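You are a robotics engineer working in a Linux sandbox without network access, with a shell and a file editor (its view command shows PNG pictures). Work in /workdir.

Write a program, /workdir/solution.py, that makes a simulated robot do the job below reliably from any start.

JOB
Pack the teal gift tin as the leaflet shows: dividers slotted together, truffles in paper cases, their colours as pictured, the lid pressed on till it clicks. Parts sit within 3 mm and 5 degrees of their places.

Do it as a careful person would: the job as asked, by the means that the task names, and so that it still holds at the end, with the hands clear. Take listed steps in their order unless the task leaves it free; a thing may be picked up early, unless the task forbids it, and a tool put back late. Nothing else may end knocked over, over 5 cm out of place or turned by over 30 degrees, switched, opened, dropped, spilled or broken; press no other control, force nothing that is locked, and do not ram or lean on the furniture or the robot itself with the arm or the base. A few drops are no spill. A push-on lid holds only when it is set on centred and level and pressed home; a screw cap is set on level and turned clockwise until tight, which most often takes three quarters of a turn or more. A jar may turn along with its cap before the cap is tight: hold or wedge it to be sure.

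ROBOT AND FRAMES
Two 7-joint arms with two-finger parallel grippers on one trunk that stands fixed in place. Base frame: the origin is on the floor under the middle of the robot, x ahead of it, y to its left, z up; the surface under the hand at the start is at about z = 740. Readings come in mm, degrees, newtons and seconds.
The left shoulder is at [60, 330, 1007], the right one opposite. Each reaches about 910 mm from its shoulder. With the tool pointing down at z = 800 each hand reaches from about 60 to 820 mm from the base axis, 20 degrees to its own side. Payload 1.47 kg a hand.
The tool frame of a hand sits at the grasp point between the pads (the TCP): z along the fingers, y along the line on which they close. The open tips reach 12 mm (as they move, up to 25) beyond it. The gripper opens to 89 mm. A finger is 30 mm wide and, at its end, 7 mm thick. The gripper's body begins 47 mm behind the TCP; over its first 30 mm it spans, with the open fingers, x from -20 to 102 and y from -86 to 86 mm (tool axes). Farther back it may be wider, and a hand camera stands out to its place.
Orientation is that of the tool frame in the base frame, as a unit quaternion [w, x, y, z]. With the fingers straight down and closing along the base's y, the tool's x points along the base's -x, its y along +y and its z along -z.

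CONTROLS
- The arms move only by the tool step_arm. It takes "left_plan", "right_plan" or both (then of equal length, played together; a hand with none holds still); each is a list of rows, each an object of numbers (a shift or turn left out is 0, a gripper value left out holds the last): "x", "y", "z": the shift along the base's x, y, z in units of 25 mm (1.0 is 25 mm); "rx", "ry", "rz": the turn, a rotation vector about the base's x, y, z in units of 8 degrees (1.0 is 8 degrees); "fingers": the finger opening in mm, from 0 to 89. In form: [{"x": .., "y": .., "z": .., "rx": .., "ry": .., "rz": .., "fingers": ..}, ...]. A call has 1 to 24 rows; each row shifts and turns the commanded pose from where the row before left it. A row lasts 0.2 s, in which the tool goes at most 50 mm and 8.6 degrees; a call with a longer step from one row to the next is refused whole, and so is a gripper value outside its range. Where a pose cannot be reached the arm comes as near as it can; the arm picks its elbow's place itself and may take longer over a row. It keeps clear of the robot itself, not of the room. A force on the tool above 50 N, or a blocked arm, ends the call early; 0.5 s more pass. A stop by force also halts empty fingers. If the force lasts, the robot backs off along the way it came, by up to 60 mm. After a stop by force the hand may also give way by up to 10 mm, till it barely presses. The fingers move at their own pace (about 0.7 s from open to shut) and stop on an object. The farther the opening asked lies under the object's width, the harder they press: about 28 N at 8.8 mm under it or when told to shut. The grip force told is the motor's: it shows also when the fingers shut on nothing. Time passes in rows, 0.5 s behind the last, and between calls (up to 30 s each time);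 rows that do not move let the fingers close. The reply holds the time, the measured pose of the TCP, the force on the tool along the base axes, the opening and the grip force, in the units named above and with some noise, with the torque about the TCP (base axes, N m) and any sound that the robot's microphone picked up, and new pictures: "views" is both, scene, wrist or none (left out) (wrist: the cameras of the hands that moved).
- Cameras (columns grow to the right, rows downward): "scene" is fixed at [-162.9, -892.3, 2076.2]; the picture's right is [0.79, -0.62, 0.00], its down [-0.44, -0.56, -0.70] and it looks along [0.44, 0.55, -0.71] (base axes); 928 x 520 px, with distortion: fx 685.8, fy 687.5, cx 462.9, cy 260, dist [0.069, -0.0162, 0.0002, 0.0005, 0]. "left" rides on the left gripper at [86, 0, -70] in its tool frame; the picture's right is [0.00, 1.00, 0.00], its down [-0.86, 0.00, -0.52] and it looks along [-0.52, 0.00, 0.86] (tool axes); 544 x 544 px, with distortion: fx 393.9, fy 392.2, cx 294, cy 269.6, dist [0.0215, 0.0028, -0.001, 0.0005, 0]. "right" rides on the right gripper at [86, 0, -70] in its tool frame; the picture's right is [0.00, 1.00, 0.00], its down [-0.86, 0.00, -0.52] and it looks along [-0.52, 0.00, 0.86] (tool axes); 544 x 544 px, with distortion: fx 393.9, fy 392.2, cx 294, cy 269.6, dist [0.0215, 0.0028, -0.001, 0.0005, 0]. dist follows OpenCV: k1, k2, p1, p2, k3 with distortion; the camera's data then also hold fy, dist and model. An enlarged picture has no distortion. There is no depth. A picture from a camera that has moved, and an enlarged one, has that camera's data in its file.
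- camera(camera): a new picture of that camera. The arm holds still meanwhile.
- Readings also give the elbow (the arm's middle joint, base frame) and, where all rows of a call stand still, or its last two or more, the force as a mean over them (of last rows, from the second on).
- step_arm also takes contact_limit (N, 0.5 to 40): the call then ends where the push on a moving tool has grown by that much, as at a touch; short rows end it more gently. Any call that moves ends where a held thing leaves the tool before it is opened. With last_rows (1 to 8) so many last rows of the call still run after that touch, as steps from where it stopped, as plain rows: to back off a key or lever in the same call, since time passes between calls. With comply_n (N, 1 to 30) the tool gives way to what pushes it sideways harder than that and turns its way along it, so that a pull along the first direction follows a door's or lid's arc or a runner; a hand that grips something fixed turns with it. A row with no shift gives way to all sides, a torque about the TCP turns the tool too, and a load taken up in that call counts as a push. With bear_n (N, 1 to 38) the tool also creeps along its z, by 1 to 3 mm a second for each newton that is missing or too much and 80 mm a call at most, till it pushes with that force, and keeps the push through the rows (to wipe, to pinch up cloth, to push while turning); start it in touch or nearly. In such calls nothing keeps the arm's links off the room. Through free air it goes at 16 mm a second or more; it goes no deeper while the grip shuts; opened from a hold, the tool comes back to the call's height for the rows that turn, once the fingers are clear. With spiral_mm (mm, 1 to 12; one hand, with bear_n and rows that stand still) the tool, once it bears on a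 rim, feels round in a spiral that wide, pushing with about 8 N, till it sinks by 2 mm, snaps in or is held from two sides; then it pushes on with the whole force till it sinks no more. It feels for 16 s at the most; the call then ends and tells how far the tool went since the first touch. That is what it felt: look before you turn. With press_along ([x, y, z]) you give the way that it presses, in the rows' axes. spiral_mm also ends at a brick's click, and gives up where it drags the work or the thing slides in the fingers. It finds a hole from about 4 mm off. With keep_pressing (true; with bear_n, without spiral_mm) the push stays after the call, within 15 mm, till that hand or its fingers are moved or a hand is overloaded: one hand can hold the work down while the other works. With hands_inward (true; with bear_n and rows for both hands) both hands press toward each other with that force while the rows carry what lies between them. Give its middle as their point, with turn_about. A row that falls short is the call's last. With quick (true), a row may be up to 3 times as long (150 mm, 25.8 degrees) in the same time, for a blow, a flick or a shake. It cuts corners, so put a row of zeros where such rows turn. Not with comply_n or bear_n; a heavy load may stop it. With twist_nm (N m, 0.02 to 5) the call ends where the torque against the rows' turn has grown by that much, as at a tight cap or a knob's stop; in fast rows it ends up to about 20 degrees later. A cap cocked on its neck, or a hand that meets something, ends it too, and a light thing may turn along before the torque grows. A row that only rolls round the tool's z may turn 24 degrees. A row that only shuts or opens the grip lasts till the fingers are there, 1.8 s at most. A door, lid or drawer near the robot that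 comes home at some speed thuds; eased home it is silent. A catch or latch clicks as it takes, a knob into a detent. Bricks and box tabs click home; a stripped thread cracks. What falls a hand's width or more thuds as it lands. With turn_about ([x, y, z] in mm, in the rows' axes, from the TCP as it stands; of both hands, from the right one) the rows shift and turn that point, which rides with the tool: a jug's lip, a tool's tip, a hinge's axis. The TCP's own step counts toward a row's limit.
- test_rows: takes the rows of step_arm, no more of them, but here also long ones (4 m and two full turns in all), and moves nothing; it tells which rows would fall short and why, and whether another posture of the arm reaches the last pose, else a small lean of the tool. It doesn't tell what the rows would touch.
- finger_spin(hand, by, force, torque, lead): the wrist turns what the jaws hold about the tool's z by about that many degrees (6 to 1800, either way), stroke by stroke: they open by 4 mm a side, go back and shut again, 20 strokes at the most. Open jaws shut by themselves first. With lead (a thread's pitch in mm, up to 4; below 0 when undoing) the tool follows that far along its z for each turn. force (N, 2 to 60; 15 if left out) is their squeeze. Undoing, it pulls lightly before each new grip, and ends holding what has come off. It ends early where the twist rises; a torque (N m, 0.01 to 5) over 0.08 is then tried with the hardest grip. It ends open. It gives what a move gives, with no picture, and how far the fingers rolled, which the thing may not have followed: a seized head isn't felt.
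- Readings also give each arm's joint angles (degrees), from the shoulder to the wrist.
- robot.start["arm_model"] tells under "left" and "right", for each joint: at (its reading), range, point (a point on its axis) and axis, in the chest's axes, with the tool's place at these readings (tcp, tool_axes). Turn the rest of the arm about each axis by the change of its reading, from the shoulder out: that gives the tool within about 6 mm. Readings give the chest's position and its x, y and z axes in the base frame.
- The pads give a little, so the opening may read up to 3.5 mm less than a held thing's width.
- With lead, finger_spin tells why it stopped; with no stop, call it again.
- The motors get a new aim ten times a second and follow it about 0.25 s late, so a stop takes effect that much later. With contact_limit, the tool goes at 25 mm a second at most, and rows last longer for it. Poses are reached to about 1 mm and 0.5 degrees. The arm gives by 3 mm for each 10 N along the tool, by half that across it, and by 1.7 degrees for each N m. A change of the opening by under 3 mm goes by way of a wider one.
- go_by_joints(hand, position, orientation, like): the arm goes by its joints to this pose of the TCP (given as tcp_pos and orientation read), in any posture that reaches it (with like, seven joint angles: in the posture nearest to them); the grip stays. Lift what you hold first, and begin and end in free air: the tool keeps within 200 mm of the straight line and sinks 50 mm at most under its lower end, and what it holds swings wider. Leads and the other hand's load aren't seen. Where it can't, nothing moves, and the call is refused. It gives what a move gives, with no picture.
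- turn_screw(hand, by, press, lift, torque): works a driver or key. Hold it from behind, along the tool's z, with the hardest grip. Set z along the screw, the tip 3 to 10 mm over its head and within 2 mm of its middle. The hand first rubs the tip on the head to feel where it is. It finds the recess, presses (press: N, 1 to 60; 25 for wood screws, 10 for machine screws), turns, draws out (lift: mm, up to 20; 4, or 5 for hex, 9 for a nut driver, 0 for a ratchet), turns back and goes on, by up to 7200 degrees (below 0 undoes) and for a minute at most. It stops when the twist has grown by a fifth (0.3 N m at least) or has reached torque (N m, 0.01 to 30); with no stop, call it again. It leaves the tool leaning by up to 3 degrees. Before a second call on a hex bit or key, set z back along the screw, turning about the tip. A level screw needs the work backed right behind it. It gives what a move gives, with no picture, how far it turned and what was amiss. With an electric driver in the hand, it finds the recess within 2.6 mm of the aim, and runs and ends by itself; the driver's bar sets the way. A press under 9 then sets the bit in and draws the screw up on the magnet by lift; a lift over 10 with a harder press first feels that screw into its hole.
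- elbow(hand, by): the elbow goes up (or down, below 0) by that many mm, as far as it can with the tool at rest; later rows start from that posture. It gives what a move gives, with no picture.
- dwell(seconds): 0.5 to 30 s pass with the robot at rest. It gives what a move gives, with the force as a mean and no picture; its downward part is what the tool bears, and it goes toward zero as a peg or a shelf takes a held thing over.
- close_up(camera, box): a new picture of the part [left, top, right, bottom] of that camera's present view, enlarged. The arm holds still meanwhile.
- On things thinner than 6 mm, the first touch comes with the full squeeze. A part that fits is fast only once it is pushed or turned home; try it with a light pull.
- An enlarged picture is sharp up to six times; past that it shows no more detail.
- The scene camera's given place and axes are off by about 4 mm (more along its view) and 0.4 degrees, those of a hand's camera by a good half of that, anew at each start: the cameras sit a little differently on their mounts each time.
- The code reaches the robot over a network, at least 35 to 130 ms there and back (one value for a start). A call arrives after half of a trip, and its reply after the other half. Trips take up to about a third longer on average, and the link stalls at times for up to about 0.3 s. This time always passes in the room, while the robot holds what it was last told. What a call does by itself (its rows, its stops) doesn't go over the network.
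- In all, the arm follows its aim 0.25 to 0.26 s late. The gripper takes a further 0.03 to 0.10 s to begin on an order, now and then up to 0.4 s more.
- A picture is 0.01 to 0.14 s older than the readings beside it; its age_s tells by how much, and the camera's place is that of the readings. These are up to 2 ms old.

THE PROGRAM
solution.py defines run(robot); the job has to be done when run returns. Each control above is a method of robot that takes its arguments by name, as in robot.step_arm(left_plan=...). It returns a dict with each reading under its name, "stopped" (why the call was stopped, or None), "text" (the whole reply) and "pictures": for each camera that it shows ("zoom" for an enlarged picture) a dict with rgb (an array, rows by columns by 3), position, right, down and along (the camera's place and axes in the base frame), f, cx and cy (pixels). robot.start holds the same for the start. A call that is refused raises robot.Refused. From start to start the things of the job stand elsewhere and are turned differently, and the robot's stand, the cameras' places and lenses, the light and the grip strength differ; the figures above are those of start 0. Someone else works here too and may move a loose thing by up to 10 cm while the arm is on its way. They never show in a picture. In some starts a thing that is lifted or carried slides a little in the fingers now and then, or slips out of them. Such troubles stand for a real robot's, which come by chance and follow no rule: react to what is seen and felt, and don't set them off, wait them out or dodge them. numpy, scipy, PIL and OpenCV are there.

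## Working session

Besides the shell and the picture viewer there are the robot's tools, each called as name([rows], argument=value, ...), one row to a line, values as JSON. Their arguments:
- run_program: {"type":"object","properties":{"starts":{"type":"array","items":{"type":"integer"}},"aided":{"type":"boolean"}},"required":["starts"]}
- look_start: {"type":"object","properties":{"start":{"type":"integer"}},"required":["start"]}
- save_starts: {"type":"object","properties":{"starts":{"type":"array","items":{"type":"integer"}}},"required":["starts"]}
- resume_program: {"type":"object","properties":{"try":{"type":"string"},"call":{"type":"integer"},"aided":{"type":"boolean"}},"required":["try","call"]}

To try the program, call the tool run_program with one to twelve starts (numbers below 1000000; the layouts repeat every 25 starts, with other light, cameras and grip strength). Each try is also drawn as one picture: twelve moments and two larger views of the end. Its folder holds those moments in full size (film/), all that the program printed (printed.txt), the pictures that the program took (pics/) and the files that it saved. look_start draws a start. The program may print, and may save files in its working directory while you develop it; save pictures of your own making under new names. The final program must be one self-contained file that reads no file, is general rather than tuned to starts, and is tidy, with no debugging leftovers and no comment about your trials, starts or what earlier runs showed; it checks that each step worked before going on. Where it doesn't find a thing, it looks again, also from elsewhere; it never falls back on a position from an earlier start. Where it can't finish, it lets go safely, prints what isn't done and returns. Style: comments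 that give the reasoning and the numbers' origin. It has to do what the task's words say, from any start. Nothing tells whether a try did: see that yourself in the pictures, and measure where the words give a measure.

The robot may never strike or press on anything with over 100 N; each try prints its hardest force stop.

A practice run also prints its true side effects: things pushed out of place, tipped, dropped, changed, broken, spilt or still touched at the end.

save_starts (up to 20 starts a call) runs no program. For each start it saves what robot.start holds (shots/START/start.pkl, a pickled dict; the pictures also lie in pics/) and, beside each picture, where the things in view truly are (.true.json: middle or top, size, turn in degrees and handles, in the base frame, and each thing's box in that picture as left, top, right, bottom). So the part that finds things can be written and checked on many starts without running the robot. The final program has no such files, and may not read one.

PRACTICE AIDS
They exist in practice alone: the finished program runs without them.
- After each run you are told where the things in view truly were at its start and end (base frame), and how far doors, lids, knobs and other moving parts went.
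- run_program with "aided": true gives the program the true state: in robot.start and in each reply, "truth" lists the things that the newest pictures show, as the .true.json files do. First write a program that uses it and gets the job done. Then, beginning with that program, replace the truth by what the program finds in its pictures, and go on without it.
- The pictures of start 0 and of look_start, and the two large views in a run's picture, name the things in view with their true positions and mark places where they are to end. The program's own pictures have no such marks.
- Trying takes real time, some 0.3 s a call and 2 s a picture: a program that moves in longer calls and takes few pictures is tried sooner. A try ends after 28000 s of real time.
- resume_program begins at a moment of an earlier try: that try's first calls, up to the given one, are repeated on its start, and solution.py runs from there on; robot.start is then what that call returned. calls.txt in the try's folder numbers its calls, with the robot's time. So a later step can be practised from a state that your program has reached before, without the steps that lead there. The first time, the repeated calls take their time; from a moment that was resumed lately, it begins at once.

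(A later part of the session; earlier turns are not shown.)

```bash
cd /workdir && cat src/f_table.py
```

```text
# The tin's six cells lie on a 52 mm grid. Seen from above with the tin's length from left to right, the leaflet
# shows pistachio, coconut, dark in the far row and the reverse in the near one: the same from either side.
CELLS = [(np.array([x, y, TIN_FLOOR]), kind) for y, kinds in ((26.2, ('pistachio', 'coconut', 'dark')),
                                                              (-26.2, ('dark', 'coconut', 'pistachio')))
         for x, kind in zip((-52.2, 0, 52.2), kinds)]
MIDDLES = np.array([cell for cell, _ in CELLS])


class Table:
    """The two hands, what they have seen of the table, and the tin on it."""

    def __init__(self, robot):
        self.hands = self.left, self.right = Hand(robot, 'left'), Hand(robot, 'right')
        self.busy = self.left
        self.tin = self.inside = None
        self.views, self.surveys, self.leads = [], 0, {}
        for hand in self.hands:
            hand.jump(hand.home)

    def other(self, hand):
        return self.right if hand is self.left else self.left

    def use(self, hand):
        """Make room for a hand by parking the other one."""
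        idle = self.other(hand)
        if idle.pose.gap(idle.home)[0] > 10:
            idle.travel(idle.home)
        self.busy = hand
        return hand

    def nearest(self, p):
        return sorted(self.hands, key=lambda hand: hand.distance(p))

    def survey(self):
        """Look the whole table over from 430 mm up, each time from other places.

        A view spans 590 mm, but only the 200 mm between the fingers reach the near edge, hence the close spacing.
        """
        x, aside = ((620, 0), (580, 60), (650, -50))[self.surveys % 3]
        self.surveys += 1
        self.views, self.leads = [], {}
        for hand, ys in ((self.right, (-75, -240)), (self.left, (90, 255, 420))):
            for y in ys:
                self.use(hand).travel(hand.vantage(np.array([x, y + aside, BOARD]), 430, 0), fingers=89)
                self.views.append(hand.look())

    def in_tin(self, p, margin=0.):
        return np.all(np.abs(self.tin.into(p)[..., :2]) < np.array([81, 55]) + margin, axis=-1)

    def spotted(self, spot):
        """What `spot` finds outside the tin in the survey's pictures, as (score, place, ...), best first."""
        return distinct([find for view in self.views for find in spot(view, view.camera.p, 260)
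                         if not self.in_tin(find[1])], 25)

    def find(self, name, spot, examine, keep=False):
        """Follow up the survey's leads till one bears a close look; survey anew when they run out."""
        for fresh in range(3):
            if fresh:
                self.survey()
            if name not in self.leads:
                self.leads[name] = self.spotted(spot)
            while self.leads[name]:
                lead = self.leads[name].pop(0)
                found = examine(lead[1])
                if found is not None:
                    self.leads[name][:0] = [lead] * keep
                    return found
        raise Trouble(f'no {name} is to be seen')

    def find_tin(self):
        """Look round about where the tin was, then over the whole table."""
        for fresh in range(4):
            if fresh or self.tin is None:
                self.survey()
                self.tin = max((find for view in self.views for find in tins(view)), key=lambda find: find[0])[1]
            hand = self.use(self.nearest(self.tin.p)[0])
            pose, share = spot_tin(hand.look_down(self.tin.p + TIN_RIM * UP, 330, 210), self.tin.p, 110)
            if share > 0.6:
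                self.tin = pose
                return
        raise Trouble('the tin is not to be seen')

    def track_tin(self, view):
        """Update the tin's place from a picture; False if it isn't where it was."""
        pose, share = fit([view], tin_outline, self.tin, [2, 2, 0, 0, 0, 1.5], [4, 2, 1.2])
        if share > 0.55:
            self.tin = pose
        return share > 0.55

    def follow_tin(self, hand):
        """Look for the tin from where the hand hovers. True if it has stayed put, else find it for the next try."""
        view, before = hand.look(), self.tin
        if not self.track_tin(view):
            self.tin, share = spot_tin(view, before.p, 110)
            if share < 0.6:
                hand.shift(100 * UP)
                self.tin, share = spot_tin(hand.look(), before.p, 110)
            if share < 0.6:
                self.tin = before
                raise Trouble('the tin has gone from under the hand')
        return before.gap(self.tin)[0] < 6 and before.gap(self.tin)[1] < 4, view

    def inspect(self):
        """A picture of the tin from straight above, where no wall hides any of the cells."""
        for _ in range(3):
            view = self.use(self.busy).look_down(self.tin.p + 25 * UP, 250, 112)
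            if self.track_tin(view):
                return view
            self.find_tin()
        raise Trouble('the tin cannot be measured')

    def calibrate(self, hand):
        """The camera sits a few mm off its told place. Views from all round the tin agree only for its true place."""
        for _ in range(3):
            self.use(hand)
            target, views = self.tin.p + 25 * UP, []
            for aside, distance, slant in ((-135, 210, 31), (-90, 260, 0), (-45, 190, 31), (0, 260, 0), (45, 230, 45),
                                           (90, 260, 0), (135, 190, 31)):
                pose = hand.vantage(target, distance, hand.chain.azimuth(target) + aside, slant)
                if hand.reaches(pose):
                    hand.travel(pose, fingers=89)
                    views.append(hand.look(target, 125))
            pose, share = fit(views, lambda eye: tin_outline(eye, empty=True), self.tin, [9, 9, 0, 0.2, 0.2, 5],
                              [7, 4, 2, 1.2, 1.2], mount_slack=[4, 4, 7, 0.5, 0.5, 0.5])
            if share > 0.85 and len(views) > 3:
                self.tin, hand.mount = pose, views[0].told.inverse() @ views[0].camera
                return
            self.find_tin()
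        raise Trouble(f'the {hand.name} camera cannot be calibrated')

    def chart(self):
        """From the survey: how far points are from anything but the tin. Also notes how far inside the board they are."""
        step, points = 4., grid([620, 80, BOARD], 600, 4.)
        seen, bare = np.zeros((2,) + points.shape[:2], bool)
        for view in self.views:
            visible = view.sees(points)
            for height in (0, TIN_RIM / 2, TIN_RIM):
                visible &= ~self.in_tin(points + (view.camera.p - points) * height / (view.camera.p[2] - BOARD), 8)
            seen |= visible
            bare |= visible & (view.at(wood, points) > 0.5)
        bare = ndimage.binary_opening(bare)
        labels, _ = ndimage.label(ndimage.binary_closing(bare | self.in_tin(points, 10), iterations=2))
        outline = np.argwhere(bare & (labels == np.bincount(labels[bare]).argmax()))[:, ::-1].astype(np.float32)
        board = cv2.fillConvexPoly(np.zeros(bare.shape, np.uint8), np.rint(cv2.boxPoints(cv2.minAreaRect(outline))).astype(int), 1)
        inside = ndimage.distance_transform_edt(board) * step - step / 2
        taken = ndimage.binary_opening(seen & ~bare & (inside > 8), np.ones((2, 2)))
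        for _, p in self.spotted(spot_cases):
            taken |= np.linalg.norm(points - p, axis=-1) < CASE_RIM + 3
        for _, _, lid in self.spotted(lids)[:1]:
            taken |= np.all(np.abs(lid.into(points)[..., :2]) < [86, 60], axis=-1)
        room = ndimage.distance_transform_edt(~taken) * step

        def reader(image):
            return lambda p: ndimage.map_coordinates(image, np.atleast_2d(p - points[0, 0]).T[1::-1] / step, order=1)
        self.inside = reader(inside)
        return reader(room)

    def free_spot(self, hand, near):
        """A bare place on the board, within easy reach of a hand, to set something down."""
        room = self.chart()
        points = grid([600, 80, BOARD], 400, 8.).reshape(-1, 3)
        space = np.minimum(room(points), np.linalg.norm(np.maximum(np.abs(self.tin.into(points)[:, :2]) - [81, 55], 0), axis=1))
        merit = (np.minimum(space, 60) + 2 * np.minimum(self.inside(points), 30) - np.maximum(hand.distance(points) - 540, 0) / 4
                 - np.linalg.norm(points - near, axis=1) / 30)
        return points[merit.argmax()]

    def suits(self, hand, tin, margin=0.):
        """Every cell must lie over the board, or the tin would rock, and within the hand's reach."""
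        cells = tin.out(MIDDLES)
        return hand.distance(cells).max() < hand.span - margin and self.inside(cells).min() > margin

    def station(self, hand):
        """See that the tin stands where this hand can work in it."""
        for _ in range(3):
            if self.suits(hand, self.tin):
                break
            self.survey()
            plan = self.plan_tin(hand, self.chart())
            if plan is None:
                break
            try:
                self.move_tin(*plan)
            except Trouble as trouble:
                print('Moving the tin:', trouble)
                self.busy.grip(16)
            self.find_tin()
        return self.use(hand)

    def plan_tin(self, hand, room):
        """The nearest place that suits, and how high to lift the tin: just enough to slide it, or over the cases."""
        body = np.vstack([rectangle(81 * s, 55 * s, 0, spacing=8.)[:, :3] for s in (1, 0.7, 0.4)])
        moves = [(x, y, yaw) for x in range(-160, 161, 8) for y in range(-200, 201, 8) for yaw in range(-90, 91, 10)]
        least, over = min(room(self.tin.out(body)).min() - 2, 6), None
        for x, y, yaw in sorted(moves, key=lambda move: np.hypot(*move[:2]) + 1.5 * abs(move[2])):
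            def place(share):
                return Pose(self.tin.p + share * np.array([x, y, 0]), yawed(share * yaw) @ self.tin.R)
            goal = place(1)
            if self.suits(hand, goal, 10) and room(goal.out(body)).min() > 10:
                if all(room(place(share).out(body)).min() > least for share in np.arange(0.05, 1, 0.05)):
                    return goal, 3.
                over = over or (goal, 27.)
        return over

    def move_tin(self, goal, lift):
        """Pinch the middle of a long wall, which no divider meets."""
        holds = [at_tips(np.array([0, side * 53.5, TIN_RIM - 10]), tool(yaw)) for side in (1, -1) for yaw in (0, 180)]
        ease, hand, hold = max(((min(hand.chain.ease(pose.p, pose.R) for pose in (raised(self.tin @ hold), raised(goal @ hold))),
                                 hand, hold) for hand in self.hands for hold in holds), key=lambda option: option[0])
        if ease < 0:
            raise Trouble('no wall is within reach')
        self.use(hand).travel(raised(self.tin @ hold), fingers=22)
        if hand.approach(self.tin @ hold) > 4 or not 1 < hand.grip(0) < 6:
            raise Trouble('the fingers missed the wall')
        hand.shift(lift * UP, step=5)
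        hand.move((goal @ hold).shifted(lift * UP), step=5, touch=6)
        hand.shift(-(lift + 3) * UP, step=3, touch=2.5)
        hand.grip(14)
        self.tin = goal


def lids(view, near, half):
    pose, share = spot_lid(view, near, BOARD, half - 60)
    frame = pose.out(rectangle(*FRAME[:2], LID_TOP)[:, :3])
    return [(share * view.sees(frame).mean(), pose.p, pose)]


def tins(view):
    pose, share = spot_tin(view, view.camera.p, 180)
    return [(share * view.sees(pose.out(rectangle(79.5, 53.5, TIN_RIM)[:, :3])).mean(), pose)]
```

```bash
cd /workdir && cat src/g_dividers.py src/h_cases.py
```

```text
PINCH = 9.                                  # the fingertips go this far down a card
OFF_MIDDLE = {LONG: 0., SHORT: 24.}         # a short card is held beside its slot, so the fingers miss the long one


def pinched(length):
    """A card's pose in the frame of the hand that pinches it."""
    return Pose([OFF_MIDDLE[length], 0, tip_length(0) + CARD_HEIGHT / 2 - PINCH], NATURAL)


def both_ways(pose):
    return [pose, pose @ Pose([0, 0, 0], yawed(180))]


def holds_card(hand):
    return 0.8 < hand.width < 3.5


def holders(view, near, half):
    score, pose = spot_holder(view, near, half - 40)
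    return [(score, pose.p)] if score > 0.45 else []


class Divider:
    """A step: one card goes into the tin. The long one slides into the end ribs, a short one onto its slot."""

    def __init__(self, table, name, length, x, yaw):
        self.table, self.name, self.length = table, name, length
        self.place = Pose([x, 0, TIN_FLOOR + CARD_HEIGHT / 2], yawed(yaw))
        self.card, self.flush = None, False

    @property
    def seat(self):
        return self.table.tin @ self.place

    def done(self, view):
        pose, share = spot_standing(view, self.seat.p, self.length, 4, self.seat.yaw + np.arange(-20, 20.1, 0.8))
        self.card = pose if share > 0.5 else None
        return self.flush and (self.card is None or abs(self.skew) < 2)

    @property
    def skew(self):
        return wrap(self.card.yaw - self.seat.yaw, 180)

    def work(self):
        if self.card is None:
            self.insert(self.take())
        elif not self.flush:
            self.press(self.table.station(self.table.busy))
        else:
            self.straighten(self.table.station(self.table.busy))

    def examine(self, p):
        hand = self.table.station(self.table.nearest(p)[0])
        view = hand.look_down(p, 250, 120)
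        score, holder = spot_holder(view, p, 30)
        if score > 0.5:
            card, share = spot_standing(view, holder.p + 5.5 * UP, self.length, 42, holder.yaw + np.arange(-6, 6.1, 0.6))
            if share > 0.7:
                return hand, card

    def take(self):
        """Pinch the card in its holder. To reach a far one the hand leans about the card's length."""
        hand, card = self.table.find('divider', holders, self.examine, keep=True)
        side = np.sign(card.into(hand.chain.shoulder)[1])
        top = Pose([0, 0, CARD_HEIGHT / 2 - PINCH], np.eye(3))
        grasps = [way @ pinched(self.length).inverse() for lean in range(0, 28, 2) for way in both_ways(
            card @ top @ Pose([0, 0, 0], turn([-side * lean, 0, 0])) @ top.inverse())]
        grasp = next((grasp for grasp in grasps if hand.reaches(grasp, raised(grasp), grasp.shifted(15 * UP))), None)
        if grasp is None:
            raise Trouble('the holder is out of reach')
        hand.travel(raised(grasp), fingers=14)
        if hand.approach(grasp, PINCH + 4) < 3:
            hand.grip(0)
        if not holds_card(hand):
            hand.release(14)
            raise Trouble('the fingers missed the card')
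        hand.lift(10)
        return hand

    def watch(self, hand, held):
        """The hand's own camera sees the card edge on, so the other one tells how it sits in the fingers.

        It looks from 60 degrees off the vertical, to have the teal wall behind the card and not the card-like floor.
        """
        viewer, card = self.table.other(hand), hand.pose @ held
        away = hand.chain.azimuth(card.p)
        for aside in (0, 15, -15, 30, -30, 45, -45):
            for yaw in (card.yaw + aside + 90, card.yaw + aside - 90):
                pose = viewer.vantage(card.p, 265, yaw, 60)
                if abs(wrap(yaw - away)) < 120 and viewer.reaches(pose):
                    viewer.travel(pose, fingers=89)
                    view = viewer.look(card.p - 15 * UP, 115)
                    fit([view], tin_outline, self.table.tin, np.zeros(6), [3, 1.5], mount_slack=[1, 1, 1, 0, 0, 0])
                    card, share = spot_held(view, card, self.length, hand.pose)
                    viewer.travel(viewer.home)
                    return hand.pose.inverse() @ card if share > 0.45 else held
        return held

    def insert(self, hand):
        held, drop = pinched(self.length), TIN_RIM - TIN_FLOOR
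        for _ in range(5):
            def goal():
                return min((way @ held.inverse() for way in both_ways(self.seat)),
                           key=lambda pose: abs(wrap(pose.yaw - hand.chain.azimuth(pose.p) - 3)))
            hand.travel(goal().shifted((drop + 28) * UP))
            if not holds_card(hand):
                hand.load = None
                raise Trouble('the card slipped out')
            if not self.table.follow_tin(hand)[0]:
                continue
            held = self.watch(hand, held)
            hand.move(goal().shifted((drop + 20) * UP))
            missing = hand.approach(goal().shifted((drop + 2) * UP), 0.)
            if missing < 2:
                missing = hand.approach(goal(), CARD_HEIGHT + 1, touch=4, beyond=1)
            if missing < CARD_HEIGHT / 2 + 1.5:         # the slots or ribs have it; the rest is pressed home
                hand.release()
                return
            hand.shift((drop + 28 - missing) * UP, step=10)
        raise Trouble('the card will not go in')

    def press(self, hand):
        """Press on both halves with shut fingers; where they stop tells whether the card is down."""
        reach, highest = (52 if self.length == LONG else 26), -9.
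        R = tool(hand.outward(self.seat.p, (self.seat.yaw + 90, self.seat.yaw - 90))[0])
        hand.travel(raised(at_tips(self.seat.out([reach, 0, 0]), R)), fingers=0)
        if not self.table.follow_tin(hand)[0]:
            return
        for x in (reach, -reach):
            goal = at_tips(self.seat.out([x, 0, CARD_HEIGHT / 2]), R)
            hand.move(goal.shifted(16 * UP))
            hand.move(goal.shifted(-4 * UP), step=3, touch=6)
            highest = max(highest, abs(hand.pose.p[2] - goal.p[2]))
            hand.move(goal.shifted(16 * UP))
        self.flush = highest < 1.8

    def straighten(self, hand):
        """Nothing but its slot holds a short card, so it can swivel. A pinch brings it into line with the pads."""
        way = min(both_ways(self.seat), key=lambda way: abs(wrap(way.yaw - hand.chain.azimuth(way.p))))
        grasp = at_tips(way.out([-28, 0, CARD_HEIGHT / 2 - 5]), tool(way.yaw))
        hand.travel(raised(grasp), fingers=min(10 + 1.6 * abs(self.skew), 34))
        if self.table.follow_tin(hand)[0] and hand.approach(grasp, 7) < 2:
            hand.settle(grasp.p)
            hand.grip(0)
            hand.release(8)
def upright_tool(hand, table, p, pitch=0.):
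    """Tool axes in line with the tin, so that the fingers clear a cell's sides, most outward first."""
    return [tool(yaw, pitch) for yaw in hand.outward(p, table.tin.yaw + np.arange(0, 360, 90))]


class Case:
    """A step: a paper case goes into a cell. There is no room round it, so the fingers spread inside it."""

    DEPTH = 15.5                            # fingertips over its foot; at 13 mm even shut fingers may wedge in the cone
    SPREAD = 14.                            # they meet the wall at an opening of about 8 mm, and then flex
    DROP = 3.5                              # let go on the floor, a case is dragged along by one finger in its pleats

    def __init__(self, table, name, cell):
        self.table, self.name, self.cell = table, name, cell
        self.case, self.nudges = None, 0

    @property
    def seat(self):
        return self.table.tin.out(self.cell)

    def done(self, view):
        seat = self.seat
        self.case = None
        if view.at(brown, seat + circle(17, 12)[:, :3]).mean() > 0.3:
            self.case, _ = fit_case([view], seat + CASE_HEIGHT / 2 * UP, seat[2:])
        return (self.case is not None and self.case.tilt < 1
                and np.linalg.norm((self.case.p - seat)[:2]) < 1.4 + 0.4 * self.nudges)

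    def work(self):
        if self.case is None:
            self.put(self.take())
        elif self.case.tilt < 1:
            self.centre(self.table.station(self.table.busy))
        else:
            raise Trouble('a case lies tipped in its cell')

    def examine(self, p):
        """One picture settles an upright case; for a tipped one a second is taken from the side."""
        table = self.table
        hand = table.station(table.left if table.left.distance(p) < table.left.span else table.nearest(p)[0])
        hover = raised(at_tips(p, upright_tool(hand, table, p)[0]))
        if hand.reaches(hover):
            hand.travel(hover, fingers=0)
            views = [hand.look(p, 55)]
        else:
            views = [hand.look_down(p, 230, 55)]
        for _, middle in spot_cases(views[0], p, 20)[:1]:
            case, share = fit_case(views, middle)
            if case.tilt > 1 or share < 0.7:
                views.append(hand.look_down(middle, 230, 45, aside=50))
                case, share = fit_case(views, middle)
            if share > 0.5:
                return hand, case

    def take(self):
        for _ in range(4):
            hand, case = self.table.find('paper case', spot_cases, self.examine)
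            grasp = at_tips(case.p + self.DEPTH * UP, upright_tool(hand, self.table, case.p)[0])
            if case.tilt < 1 and hand.reaches(grasp, raised(grasp)):
                self.spread(hand, grasp)
                hand.lift(0)
                return hand
            self.fetch(hand, case)
        raise Trouble('the case will not stand up')

    def spread(self, hand, grasp):
        hand.travel(raised(grasp), fingers=0)
        if hand.approach(grasp, CASE_HEIGHT - self.DEPTH + 3, touch=2) > 2.5:
            raise Trouble('the fingers met the rim')
        hand.grip(self.SPREAD)

    def fetch(self, hand, case):
        """Take a far or tipped case by its rim from outside and stand it on the board.

        The hand pitches about the line between the pads: from 55 degrees with the camera on top to -15, where
        the camera nears the table. A case left within 45 degrees of upright falls on its foot.
        """
        axis, rim = case.R[:, 2], case.out([0, 0, CASE_HEIGHT - 1])
        lying = 25 < case.tilt < 155
        floor = BOARD if self.table.inside(rim) > 0 else COUNTER
        options = []
        for yaw in (heading(-axis), heading(axis)) if lying else (hand.chain.azimuth(rim),):
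            lean = np.degrees(np.arctan2(axis @ yawed(yaw)[:, 0], axis[2])) if case.tilt < 155 else -180
            for pitch in range(0, 56, 5):
                R, after = tool(yaw, pitch), np.clip(pitch + lean, -15, 55)
                tips = rim + 7 * R[:, 2]
                tips[2] = max(tips[2], floor + 2 + 16 * np.sin(np.radians(pitch)))
                grasp = at_tips(tips, R, 40)
                if hand.reaches(grasp, raised(grasp), grasp.shifted(25 * UP)):
                    options.append((abs(lean - after + pitch) + 0.6 * pitch, grasp, yaw, after))
        if not options:
            raise Trouble('a case is out of reach')
        _, grasp, yaw, after = min(options, key=lambda option: option[0])
        spot = self.table.free_spot(hand, rim)
        hand.travel(raised(grasp), fingers=56)
        if hand.approach(grasp, 22, touch=2) > 6:
            raise Trouble('the fingers did not get round the case')
        next((opening for opening in (38, 35, 32, 29) if hand.grip(opening) > opening + 0.8), None)
        held = hand.pose.inverse() @ case
        hand.lift(54)
        down = Pose([0, 0, 0], tool(hand.chain.azimuth(spot), after))
        outline = (down @ held).out(np.vstack([circle(CASE_FOOT), circle(CASE_RIM, CASE_HEIGHT)])[:, :3])
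        down = down.shifted(spot - np.r_[outline.mean(0)[:2], outline[:, 2].min() - 1])
        hand.travel(raised(down))
        hand.approach(down, touch=1.5)
        hand.release()
        self.table.leads['paper case'].insert(0, (1., spot + 10 * UP))

    def put(self, hand):
        for _ in range(4):
            R = upright_tool(hand, self.table, self.seat)[0]
            hand.travel(raised(at_tips(self.seat, R)))
            if self.table.follow_tin(hand)[0]:
                R = upright_tool(hand, self.table, self.seat)[0]
                if hand.approach(at_tips(self.seat + (self.DEPTH + self.DROP) * UP, R), 5, touch=2) < 4:
                    hand.release()
                    return
        raise Trouble('the case will not go in')

    def centre(self, hand):
        self.nudges += 1
        off = self.case.p - self.seat
        R = upright_tool(hand, self.table, self.seat)[0]
        hand.travel(raised(at_tips(self.seat + off, R)), fingers=0)
        if self.table.follow_tin(hand)[0]:
            self.spread(hand, at_tips(self.seat + off + self.DEPTH * UP, R))
            hand.shift(self.DROP * UP)
            hand.approach(at_tips(self.seat + (self.DEPTH + self.DROP) * UP, R), 0, touch=2)
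            hand.release(0)
```

```bash
cd /workdir && cat src/i_truffles.py src/j_lid.py src/k_run.py dev/log.py dev/lib.py dev/sub.py
```

```text
def pitched_grasps(hand, point, opening):
    """Grasps at a point with the fingers as upright as the arm's reach allows."""
    grasps = (at_tips(point, tool(hand.chain.azimuth(point), pitch), opening) for pitch in range(0, 42, 3))
    return (grasp for grasp in grasps if hand.reaches(grasp, raised(grasp), grasp.shifted(20 * UP)))


class Truffle:
    """A step: a truffle goes into a case. The fingers are too thick for the cell, so it is let go just over it."""

    DEPTH = 2.                              # the fingertips go this far past its middle
    MIDDLE = 16.5                           # its middle over the tin's floor, in its case

    def __init__(self, table, name, cell, kind):
        self.table, self.name, self.cell, self.kind = table, name, cell, kind
        self.truffle = None

    @property
    def seat(self):
        return self.table.tin.out(self.cell) + self.MIDDLE * UP

    def done(self, view):
        self.truffle = None
        if self.dropped:
            self.truffle, share = fit([view], truffle_outline, Pose(self.seat, np.eye(3)), [2, 2, 0, 0, 0, 0], [3, 2.5])
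        return self.truffle is not None

    dropped = False

    def work(self):
        self.put(*self.take())

    def leads(self, view, near, half):
        return [(score, p) for score, p, kind in spot_truffles(view, near, DISH + 15, half)
                if kind == self.kind and score > 0.6 and self.table.inside(p) > 0]

    def examine(self, p):
        hand = self.table.station(self.table.right if self.table.right.distance(p) < 780 else self.table.left)
        for grasp in pitched_grasps(hand, p, 31):
            hand.travel(raised(grasp), fingers=46)
            view = hand.look(p, 55)
            for _, middle in sorted(self.leads(view, p, 15), key=lambda lead: np.linalg.norm(lead[1] - p))[:1]:
                truffle, share = fit([view], truffle_outline, Pose(middle, np.eye(3)), [3, 3, 0, 0, 0, 0], [4, 3])
                if share > 0.45:
                    return hand, truffle.p
            return None

    def take(self):
        hand, p = self.table.find(self.kind + ' truffle', self.leads, self.examine)
        grasp = at_tips(p + self.DEPTH * hand.aim.R[:, 2], hand.aim.R, 31)
        if hand.approach(grasp, 19) < 3:
            hand.settle(grasp.p)
            hand.grip(28.5)
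        if not 29.2 < hand.width < 34:
            hand.release(46)
            raise Trouble('the fingers missed the truffle')
        held = hand.pose.into(p) * [1, 0, 1]
        hand.lift(35)
        return hand, held

    def put(self, hand, held):
        pitch = np.linalg.norm(split(hand.aim.R)[1])
        for _ in range(4):
            def goal():
                yaw = hand.outward(self.seat, (self.table.tin.yaw, self.table.tin.yaw + 180))[0] + 90
                R = tool(hand.outward(self.seat, (yaw, yaw + 180))[0], pitch)
                pose = Pose(self.seat - R @ held, R)
                return pose.shifted((self.table.tin.p[2] + TIN_RIM - 6.5 + pitch / 6 - pose.out([0, 0, tip_length(31)])[2]) * UP)
            hand.travel(raised(goal()))
            if hand.width < 29.2:
                hand.load = None
                raise Trouble('the truffle slipped out')
            if self.table.follow_tin(hand)[0] and hand.approach(goal(), 6, touch=2) < 4:
                hand.settle(goal().p)
                hand.release()
                self.dropped = True
                return
        raise Trouble('the truffle will not go in')
class Lid:
    """The last step: the lid is taken by its knob, set on level and pressed till it clicks."""

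    name = 'the lid'

    def __init__(self, table):
        self.table, self.clicked = table, False

    @property
    def seat(self):
        return self.table.tin @ Pose(LID_SEAT * UP, np.eye(3))

    def done(self, view):
        return self.clicked

    def work(self):
        self.put(*self.take())

    def examine(self, p):
        hand = self.table.station(self.table.nearest(p)[0])
        lid, share = spot_lid(hand.look_down(p, 250, 135), p, BOARD, 30)
        if share > 0.5:
            return hand, lid

    def take(self):
        hand, lid = self.table.find('lid', lids, self.examine, keep=True)
        grasp = next(pitched_grasps(hand, lid.out([0, 0, KNOB_TOP - 11]), 22), None)
        if grasp is None:
            raise Trouble('the lid is out of reach')
        hand.travel(raised(grasp), fingers=40)
        if hand.approach(grasp, 16) < 3:
            hand.grip(0)
        if not 18 < hand.width < 25:
            hand.release(40)
            raise Trouble('the fingers missed the knob')
        held = hand.pose.inverse() @ lid
        hand.lift(36)
        return hand, held

    def put(self, hand, held):
        for _ in range(5):
            def goal():
                return max((way @ held.inverse() for way in both_ways(self.seat)),
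                           key=lambda pose: hand.chain.ease(pose.p, pose.R))
            hand.travel(goal().shifted(30 * UP))
            if hand.width < 18:
                hand.load = None
                raise Trouble('the lid slipped out')
            steady, view = self.table.follow_tin(hand)
            lid, share = fit([view], lid_outline, hand.pose @ held, [3, 3, 3, 3, 3, 3], [5, 3, 1.5, 1.2])
            if share > 0.5:
                held = hand.pose.inverse() @ lid
            if steady:
                hand.move(goal().shifted(20 * UP))
                missing = hand.approach(goal(), 14, touch=3)
                if missing < 4:
                    hand.shift(-8 * UP, step=2, touch=18)
                    self.clicked = 'snap' in hand.reply['text']
                    hand.release()
                    return
                hand.shift(15 * UP)
        raise Trouble('the lid will not go on')
def plan(table):
    """The leaflet's steps, in its order."""
    steps = [Divider(table, 'the long divider', LONG, 0, 0), Divider(table, 'the first short divider', SHORT, 26, 90),
             Divider(table, 'the second short divider', SHORT, -26, 90)]
    steps += [Case(table, f'paper case {n}', cell) for n, (cell, _) in enumerate(CELLS, 1)]
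    steps += [Truffle(table, f'truffle {n} ({kind})', cell, kind) for n, (cell, kind) in enumerate(CELLS, 1)]
    return steps + [Lid(table)]


def finish(table, step):
    for _ in range(9):
        if step.done(table.inspect()):
            return
        try:
            step.work()
        except Trouble as trouble:
            print(f'{step.name}: {trouble}; trying again')
            table.busy.put_back()
    raise Trouble(f'{step.name} did not work out')


def run(robot):
    table = Table(robot)
    steps = plan(table)
    try:
        table.find_tin()
        table.chart()
        table.station(table.left)
        for hand in table.hands[::-1]:
            table.calibrate(hand)
        while steps:
            finish(table, steps[0])
            steps.pop(0)
        print('The tin is packed.')
    except Trouble as trouble:
        print(f'Stopped: {trouble}. Not done:', ', '.join(step.name for step in steps))
    for hand in table.hands:
        hand.put_back()
        hand.travel(hand.home)

# ---- dev logging (not part of the final program)
import pickle, traceback, os, functools
np.set_printoptions(suppress=True,precision=2,linewidth=200)
_L=open('log.txt','w'); _S=dict(n=0,t=0.,calls=0,truth={},depth=0)
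def log(*a): print('%6.1f c%-4d'%(_S['t'],_S['calls'])+' '*_S['depth'],*a,file=_L,flush=True)
def fmt(x):
    if isinstance(x,Pose): return '<%.1f,%.1f,%.1f y%.1f t%.1f>'%(*x.p,x.yaw,min(x.tilt,180-x.tilt) if x.R[2,2]<0 else x.tilt)
    if isinstance(x,Hand): return x.name
    if isinstance(x,View): return 'v%03d'%getattr(x,'n',-1)
    if isinstance(x,(tuple,list)): return '('+' '.join(fmt(y) for y in x[:7])+')'
    if isinstance(x,(float,np.floating)): return '%.2f'%x
    if isinstance(x,np.ndarray): return str(x.round(1)) if x.size<7 else 'arr'
    if callable(x): return x.__name__
    if hasattr(x,'table'): return x.name
    if isinstance(x,Table): return ''
    return str(x)[:60]
def wrap_fn(owner,name,pre=False,post=None):
    f=getattr(owner,name) if owner else globals()[name]
    @functools.wraps(f)
    def g(*a,**k):
        if pre: log('>',name,*map(fmt,a)); _S['depth']+=1
        try: r=f(*a,**k)
        except Exception as e:
            if pre: _S['depth']-=1; log('!',name,repr(e))
            raise
        if pre: _S['depth']-=1
        if not pre or r is not None or post: log('=',name,*([] if pre else map(fmt,a)),'->',fmt(r),post(*a) if post else '')
        return r
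    setattr(owner,name,g) if owner else globals().__setitem__(name,g)
def rel_truth(table):
    T=_S['truth']; tin=[t for t in T if t['name']=='gift tin'] if T else []
    if not tin: return ''
    P=Pose(np.array(tin[0]['centre'])-[0,0,22.5],table.tin.R); out='TRUE tin %s y%s (est-true %s);'%(tin[0]['centre'],tin[0]['yaw'],(table.tin.p-P.p)[:2].round(1))
    for t in T:
        q=P.into(t['centre'])
        if t is not tin[0] and abs(q[0])<90 and abs(q[1])<64:
            if 'divider' in t['name']: out+=' %s%s y%d t%d'%(t['name'][0],q.round(0).astype(int),wrap(t['yaw']-P.yaw,90),t['tilt'])
            else: c=MIDDLES[np.argmin(np.linalg.norm(MIDDLES[:,:2]-q[:2],axis=1))]; out+=' %s%s%s'%(t['name'][:2],(q-c).round(0).astype(int),'t%d'%t['tilt'] if t['tilt'] else '')
    return out
def near_truth(p):
    if not _S['truth']: return ''
    t=min(_S['truth'],key=lambda t:np.linalg.norm(np.array(t['centre'])-p)); return 'TRUE %s %s y%s t%s'%(t['name'],t['centre'],t['yaw'],t['tilt'])
class Spy:
    def __init__(s,r): s.r=r; s.start=r.start; s.Refused=r.Refused
    def __getattr__(s,n):
        f=getattr(s.r,n)
        def g(**k):
            r=f(**k); _S['calls']+=1; _S['t']=r.get('time',_S['t'])
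            if 'truth' in r: T=r['truth']; _S['truth']=T['things'] if isinstance(T,dict) else T
            if n!='close_up' and (r['stopped'] and 'as was asked' not in r['stopped'] or 'heard' in r['text'] or 'short' in r['text'].split('truth')[0]):
                log('*',r['stopped'],[l[:200] for l in r['text'].split('\n') if ('heard' in l or 'short' in l) and not l.startswith('truth') and 'divider' not in l])
            return r
        return g
_look=Hand.look
def look(self,target=None,radius=None):
    v=_look(self,target,radius); _S['n']+=1; v.n=_S['n']
    raw=np.clip((v.rgb-2)/self.balance+.5,0,255).astype(np.uint8)
    pickle.dump(dict(jpg=cv2.imencode('.jpg',raw[:,:,::-1],[cv2.IMWRITE_JPEG_QUALITY,97,cv2.IMWRITE_JPEG_SAMPLING_FACTOR,0x111111])[1],f=v.f,centre=v.centre,told=(v.told.p,v.told.R),mount=(self.mount.p,self.mount.R),hand=(v.hand.p,v.hand.R),opening=v.opening,balance=self.balance,truth=_S['truth'],name=self.name,tin=_S.get('table') and _S['table'].tin and (_S['table'].tin.p,_S['table'].tin.R)),open('v%03d.pkl'%v.n,'wb'))
    return v
Hand.look=look
_ti=Table.__init__
def ti(self,robot): _S['table']=self; _ti(self,robot)
Table.__init__=ti
for n in ('survey','find_tin','move_tin'): wrap_fn(Table,n,True,lambda t,*a:fmt(t.tin)+' v%d'%_S['n'])
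wrap_fn(Table,'calibrate',True,lambda t,h:'%s %s %s eye %s '%(h.mount.p,turn_of(h.mount.R),fmt(t.tin),(h.pose@h.eye).p-camera_pose(_S['last']).p if 'last' in _S else '')+rel_truth(t))
wrap_fn(Table,'inspect',False,lambda t:rel_truth(t)); wrap_fn(Table,'follow_tin',False,lambda t,h:fmt(t.tin)+' '+near_truth(h.tips)); wrap_fn(Table,'free_spot'); wrap_fn(Table,'plan_tin')
wrap_fn(Hand,'approach',False,lambda h,g,*a:'err %s'%(h.pose.p-g.p)[:2].round(1)); wrap_fn(Hand,'grip',False,lambda h,o:'%.1fN'%h.squeeze)
for n in ('spot_standing','spot_held','fit_case','spot_lid'): 
    def mk(n):
        f=globals()[n]
        def g(*a,**k):
            r=f(*a,**k)
            if n!='spot_lid' or a[3]<100: log('=',n,fmt(a[0]),fmt(r),near_truth(r[0].p))
            return r
        globals()[n]=g
    mk(n)
for C in (Divider,Case,Truffle,Lid):
    for n in ('take','insert','press','straighten','fetch','centre','put','watch'):
        if hasattr(C,n): wrap_fn(C,n,True)
wrap_fn(Truffle,'examine',False,lambda s,p:near_truth(p)); wrap_fn(Truffle,'done',False,lambda s,v:s.truffle and fmt((s.truffle.p-s.seat)[:2]))
wrap_fn(Case,'done',False,lambda s,v:s.case and fmt((s.case.p-s.seat)[:2])); wrap_fn(Divider,'done',False,lambda s,v:s.card and 'skew %.1f flush %s'%(s.skew,s.flush))
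_run=run
def run(robot):
    try: _run(Spy(robot))
    except Exception: log(traceback.format_exc()); print(traceback.format_exc()[-600:])
    print('t=%.0f calls=%d pics=%d'%(_S['t'],_S['calls'],_S['n']))
import glob,pickle,sys,time,os
for f in sorted(glob.glob('/workdir/src/*.py')): exec(compile(open(f).read(),f,'exec'))
np.set_printoptions(suppress=True,precision=2,linewidth=170)
TOLD=Pose([85.6,0,-69.6],np.array([[0,1,0],unit([-0.855,0,-0.518]),unit([-0.518,0,0.855])]).T)
def load(path,mount=LEVEL,balance=1.,opening=89):
    p,r=pickle.load(open(path if path.endswith('.pkl') else path+'.pkl','rb'))
    v=View(p,mount,LEVEL,opening,balance); v.hand=v.told@TOLD.inverse(); v.reply=r; v.name=path
    return v
def true(run,name):
    return [t for k,t in pickle.load(open(run+'/things.pkl','rb')).items() if name in k[0]]
def draw(view,pose,outline,im=None,col=(255,0,255)):
    im=np.clip(view.rgb,0,255).astype(np.uint8).copy() if im is None else im
    for s,_,_ in outline(pose.into(view.camera.p)):
        for u in view.project(pose.out(s[:,:3])): cv2.circle(im,(int(round(u[0])),int(round(u[1]))),0,col,-1)
    return im
def sheet(ims,nc,name,size=None):
    ims=[cv2.resize(i,(size,size),interpolation=cv2.INTER_AREA) if size else i for i in ims]
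    ims=[np.dstack([i]*3) if i.ndim==2 else i for i in ims]
    ims=[np.clip(i,0,255).astype(np.uint8) for i in ims]
    while len(ims)%nc: ims.append(ims[0]*0)
    cv2.imwrite('/workdir/v/%s.png'%name,np.vstack([np.hstack(ims[i:i+nc]) for i in range(0,len(ims),nc)])[:,:,::-1])
def dataset(run):
    """balance and mount per hand"""
    f=run+'/cal.pkl'
    if os.path.exists(f): return {h:(Pose(*m),b) for h,(m,b) in pickle.load(open(f,'rb')).items()}
    out={}
    for h,names in (('left',['s0','s1']),('right',['s2'])):
        B=white_balance([pickle.load(open(run+'/%s.pkl'%n,'rb'))[0] for n in names])
        if h=='left': p0,_=spot_tin(load(run+'/s1',balance=B),[580,80],200)
        vs=[load(g,balance=B) for g in sorted(glob.glob(run+'/tin_%s?.pkl'%h))]
        t=bool(true(run,'gift')[0]['tilt'])
        p,sh=fit(vs,lambda e:tin_outline(e,True),p0,[9,9,2 if t else .2,3*t,3*t,5],[7,4,2,1.2,1.2],[3,3,3,.4,.4,.4])
        out[h]=(vs[0].told.inverse()@vs[0].camera,B)
    pickle.dump({h:((m.p,m.R),b) for h,(m,b) in out.items()},open(f,'wb')); return out
def near_true(run,name,p):
    return min(true(run,name),key=lambda t:np.linalg.norm(np.array(t['centre'])-p))
def V(run,n):
    run=run if os.path.isdir(run) else sorted(glob.glob('/workdir/runs/*'+run))[-1]
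    d=pickle.load(open(run+'/v%03d.pkl'%n,'rb')); T=Pose(*d['told'])
    v=View(dict(rgb=cv2.imdecode(d['jpg'],1)[:,:,::-1],f=d['f'],cx=d['centre'][0],cy=d['centre'][1],position=T.p,right=T.R[:,0],down=T.R[:,1],along=T.R[:,2]),Pose(*d['mount']),Pose(*d['hand']),d['opening'],d['balance'])
    v.truth=d['truth']; v.n=n; v.tin=d['tin'] and Pose(*d['tin']); v.name=d['name']; return v
def sub(f,a,b):
    f='/workdir/src/'+[x for x in __import__('os').listdir('/workdir/src') if x.startswith(f)][0] if len(f)==1 else f
    s=open(f).read(); assert s.count(a)==1,(f,a[:60],s.count(a)); open(f,'w').write(s.replace(a,b))
```

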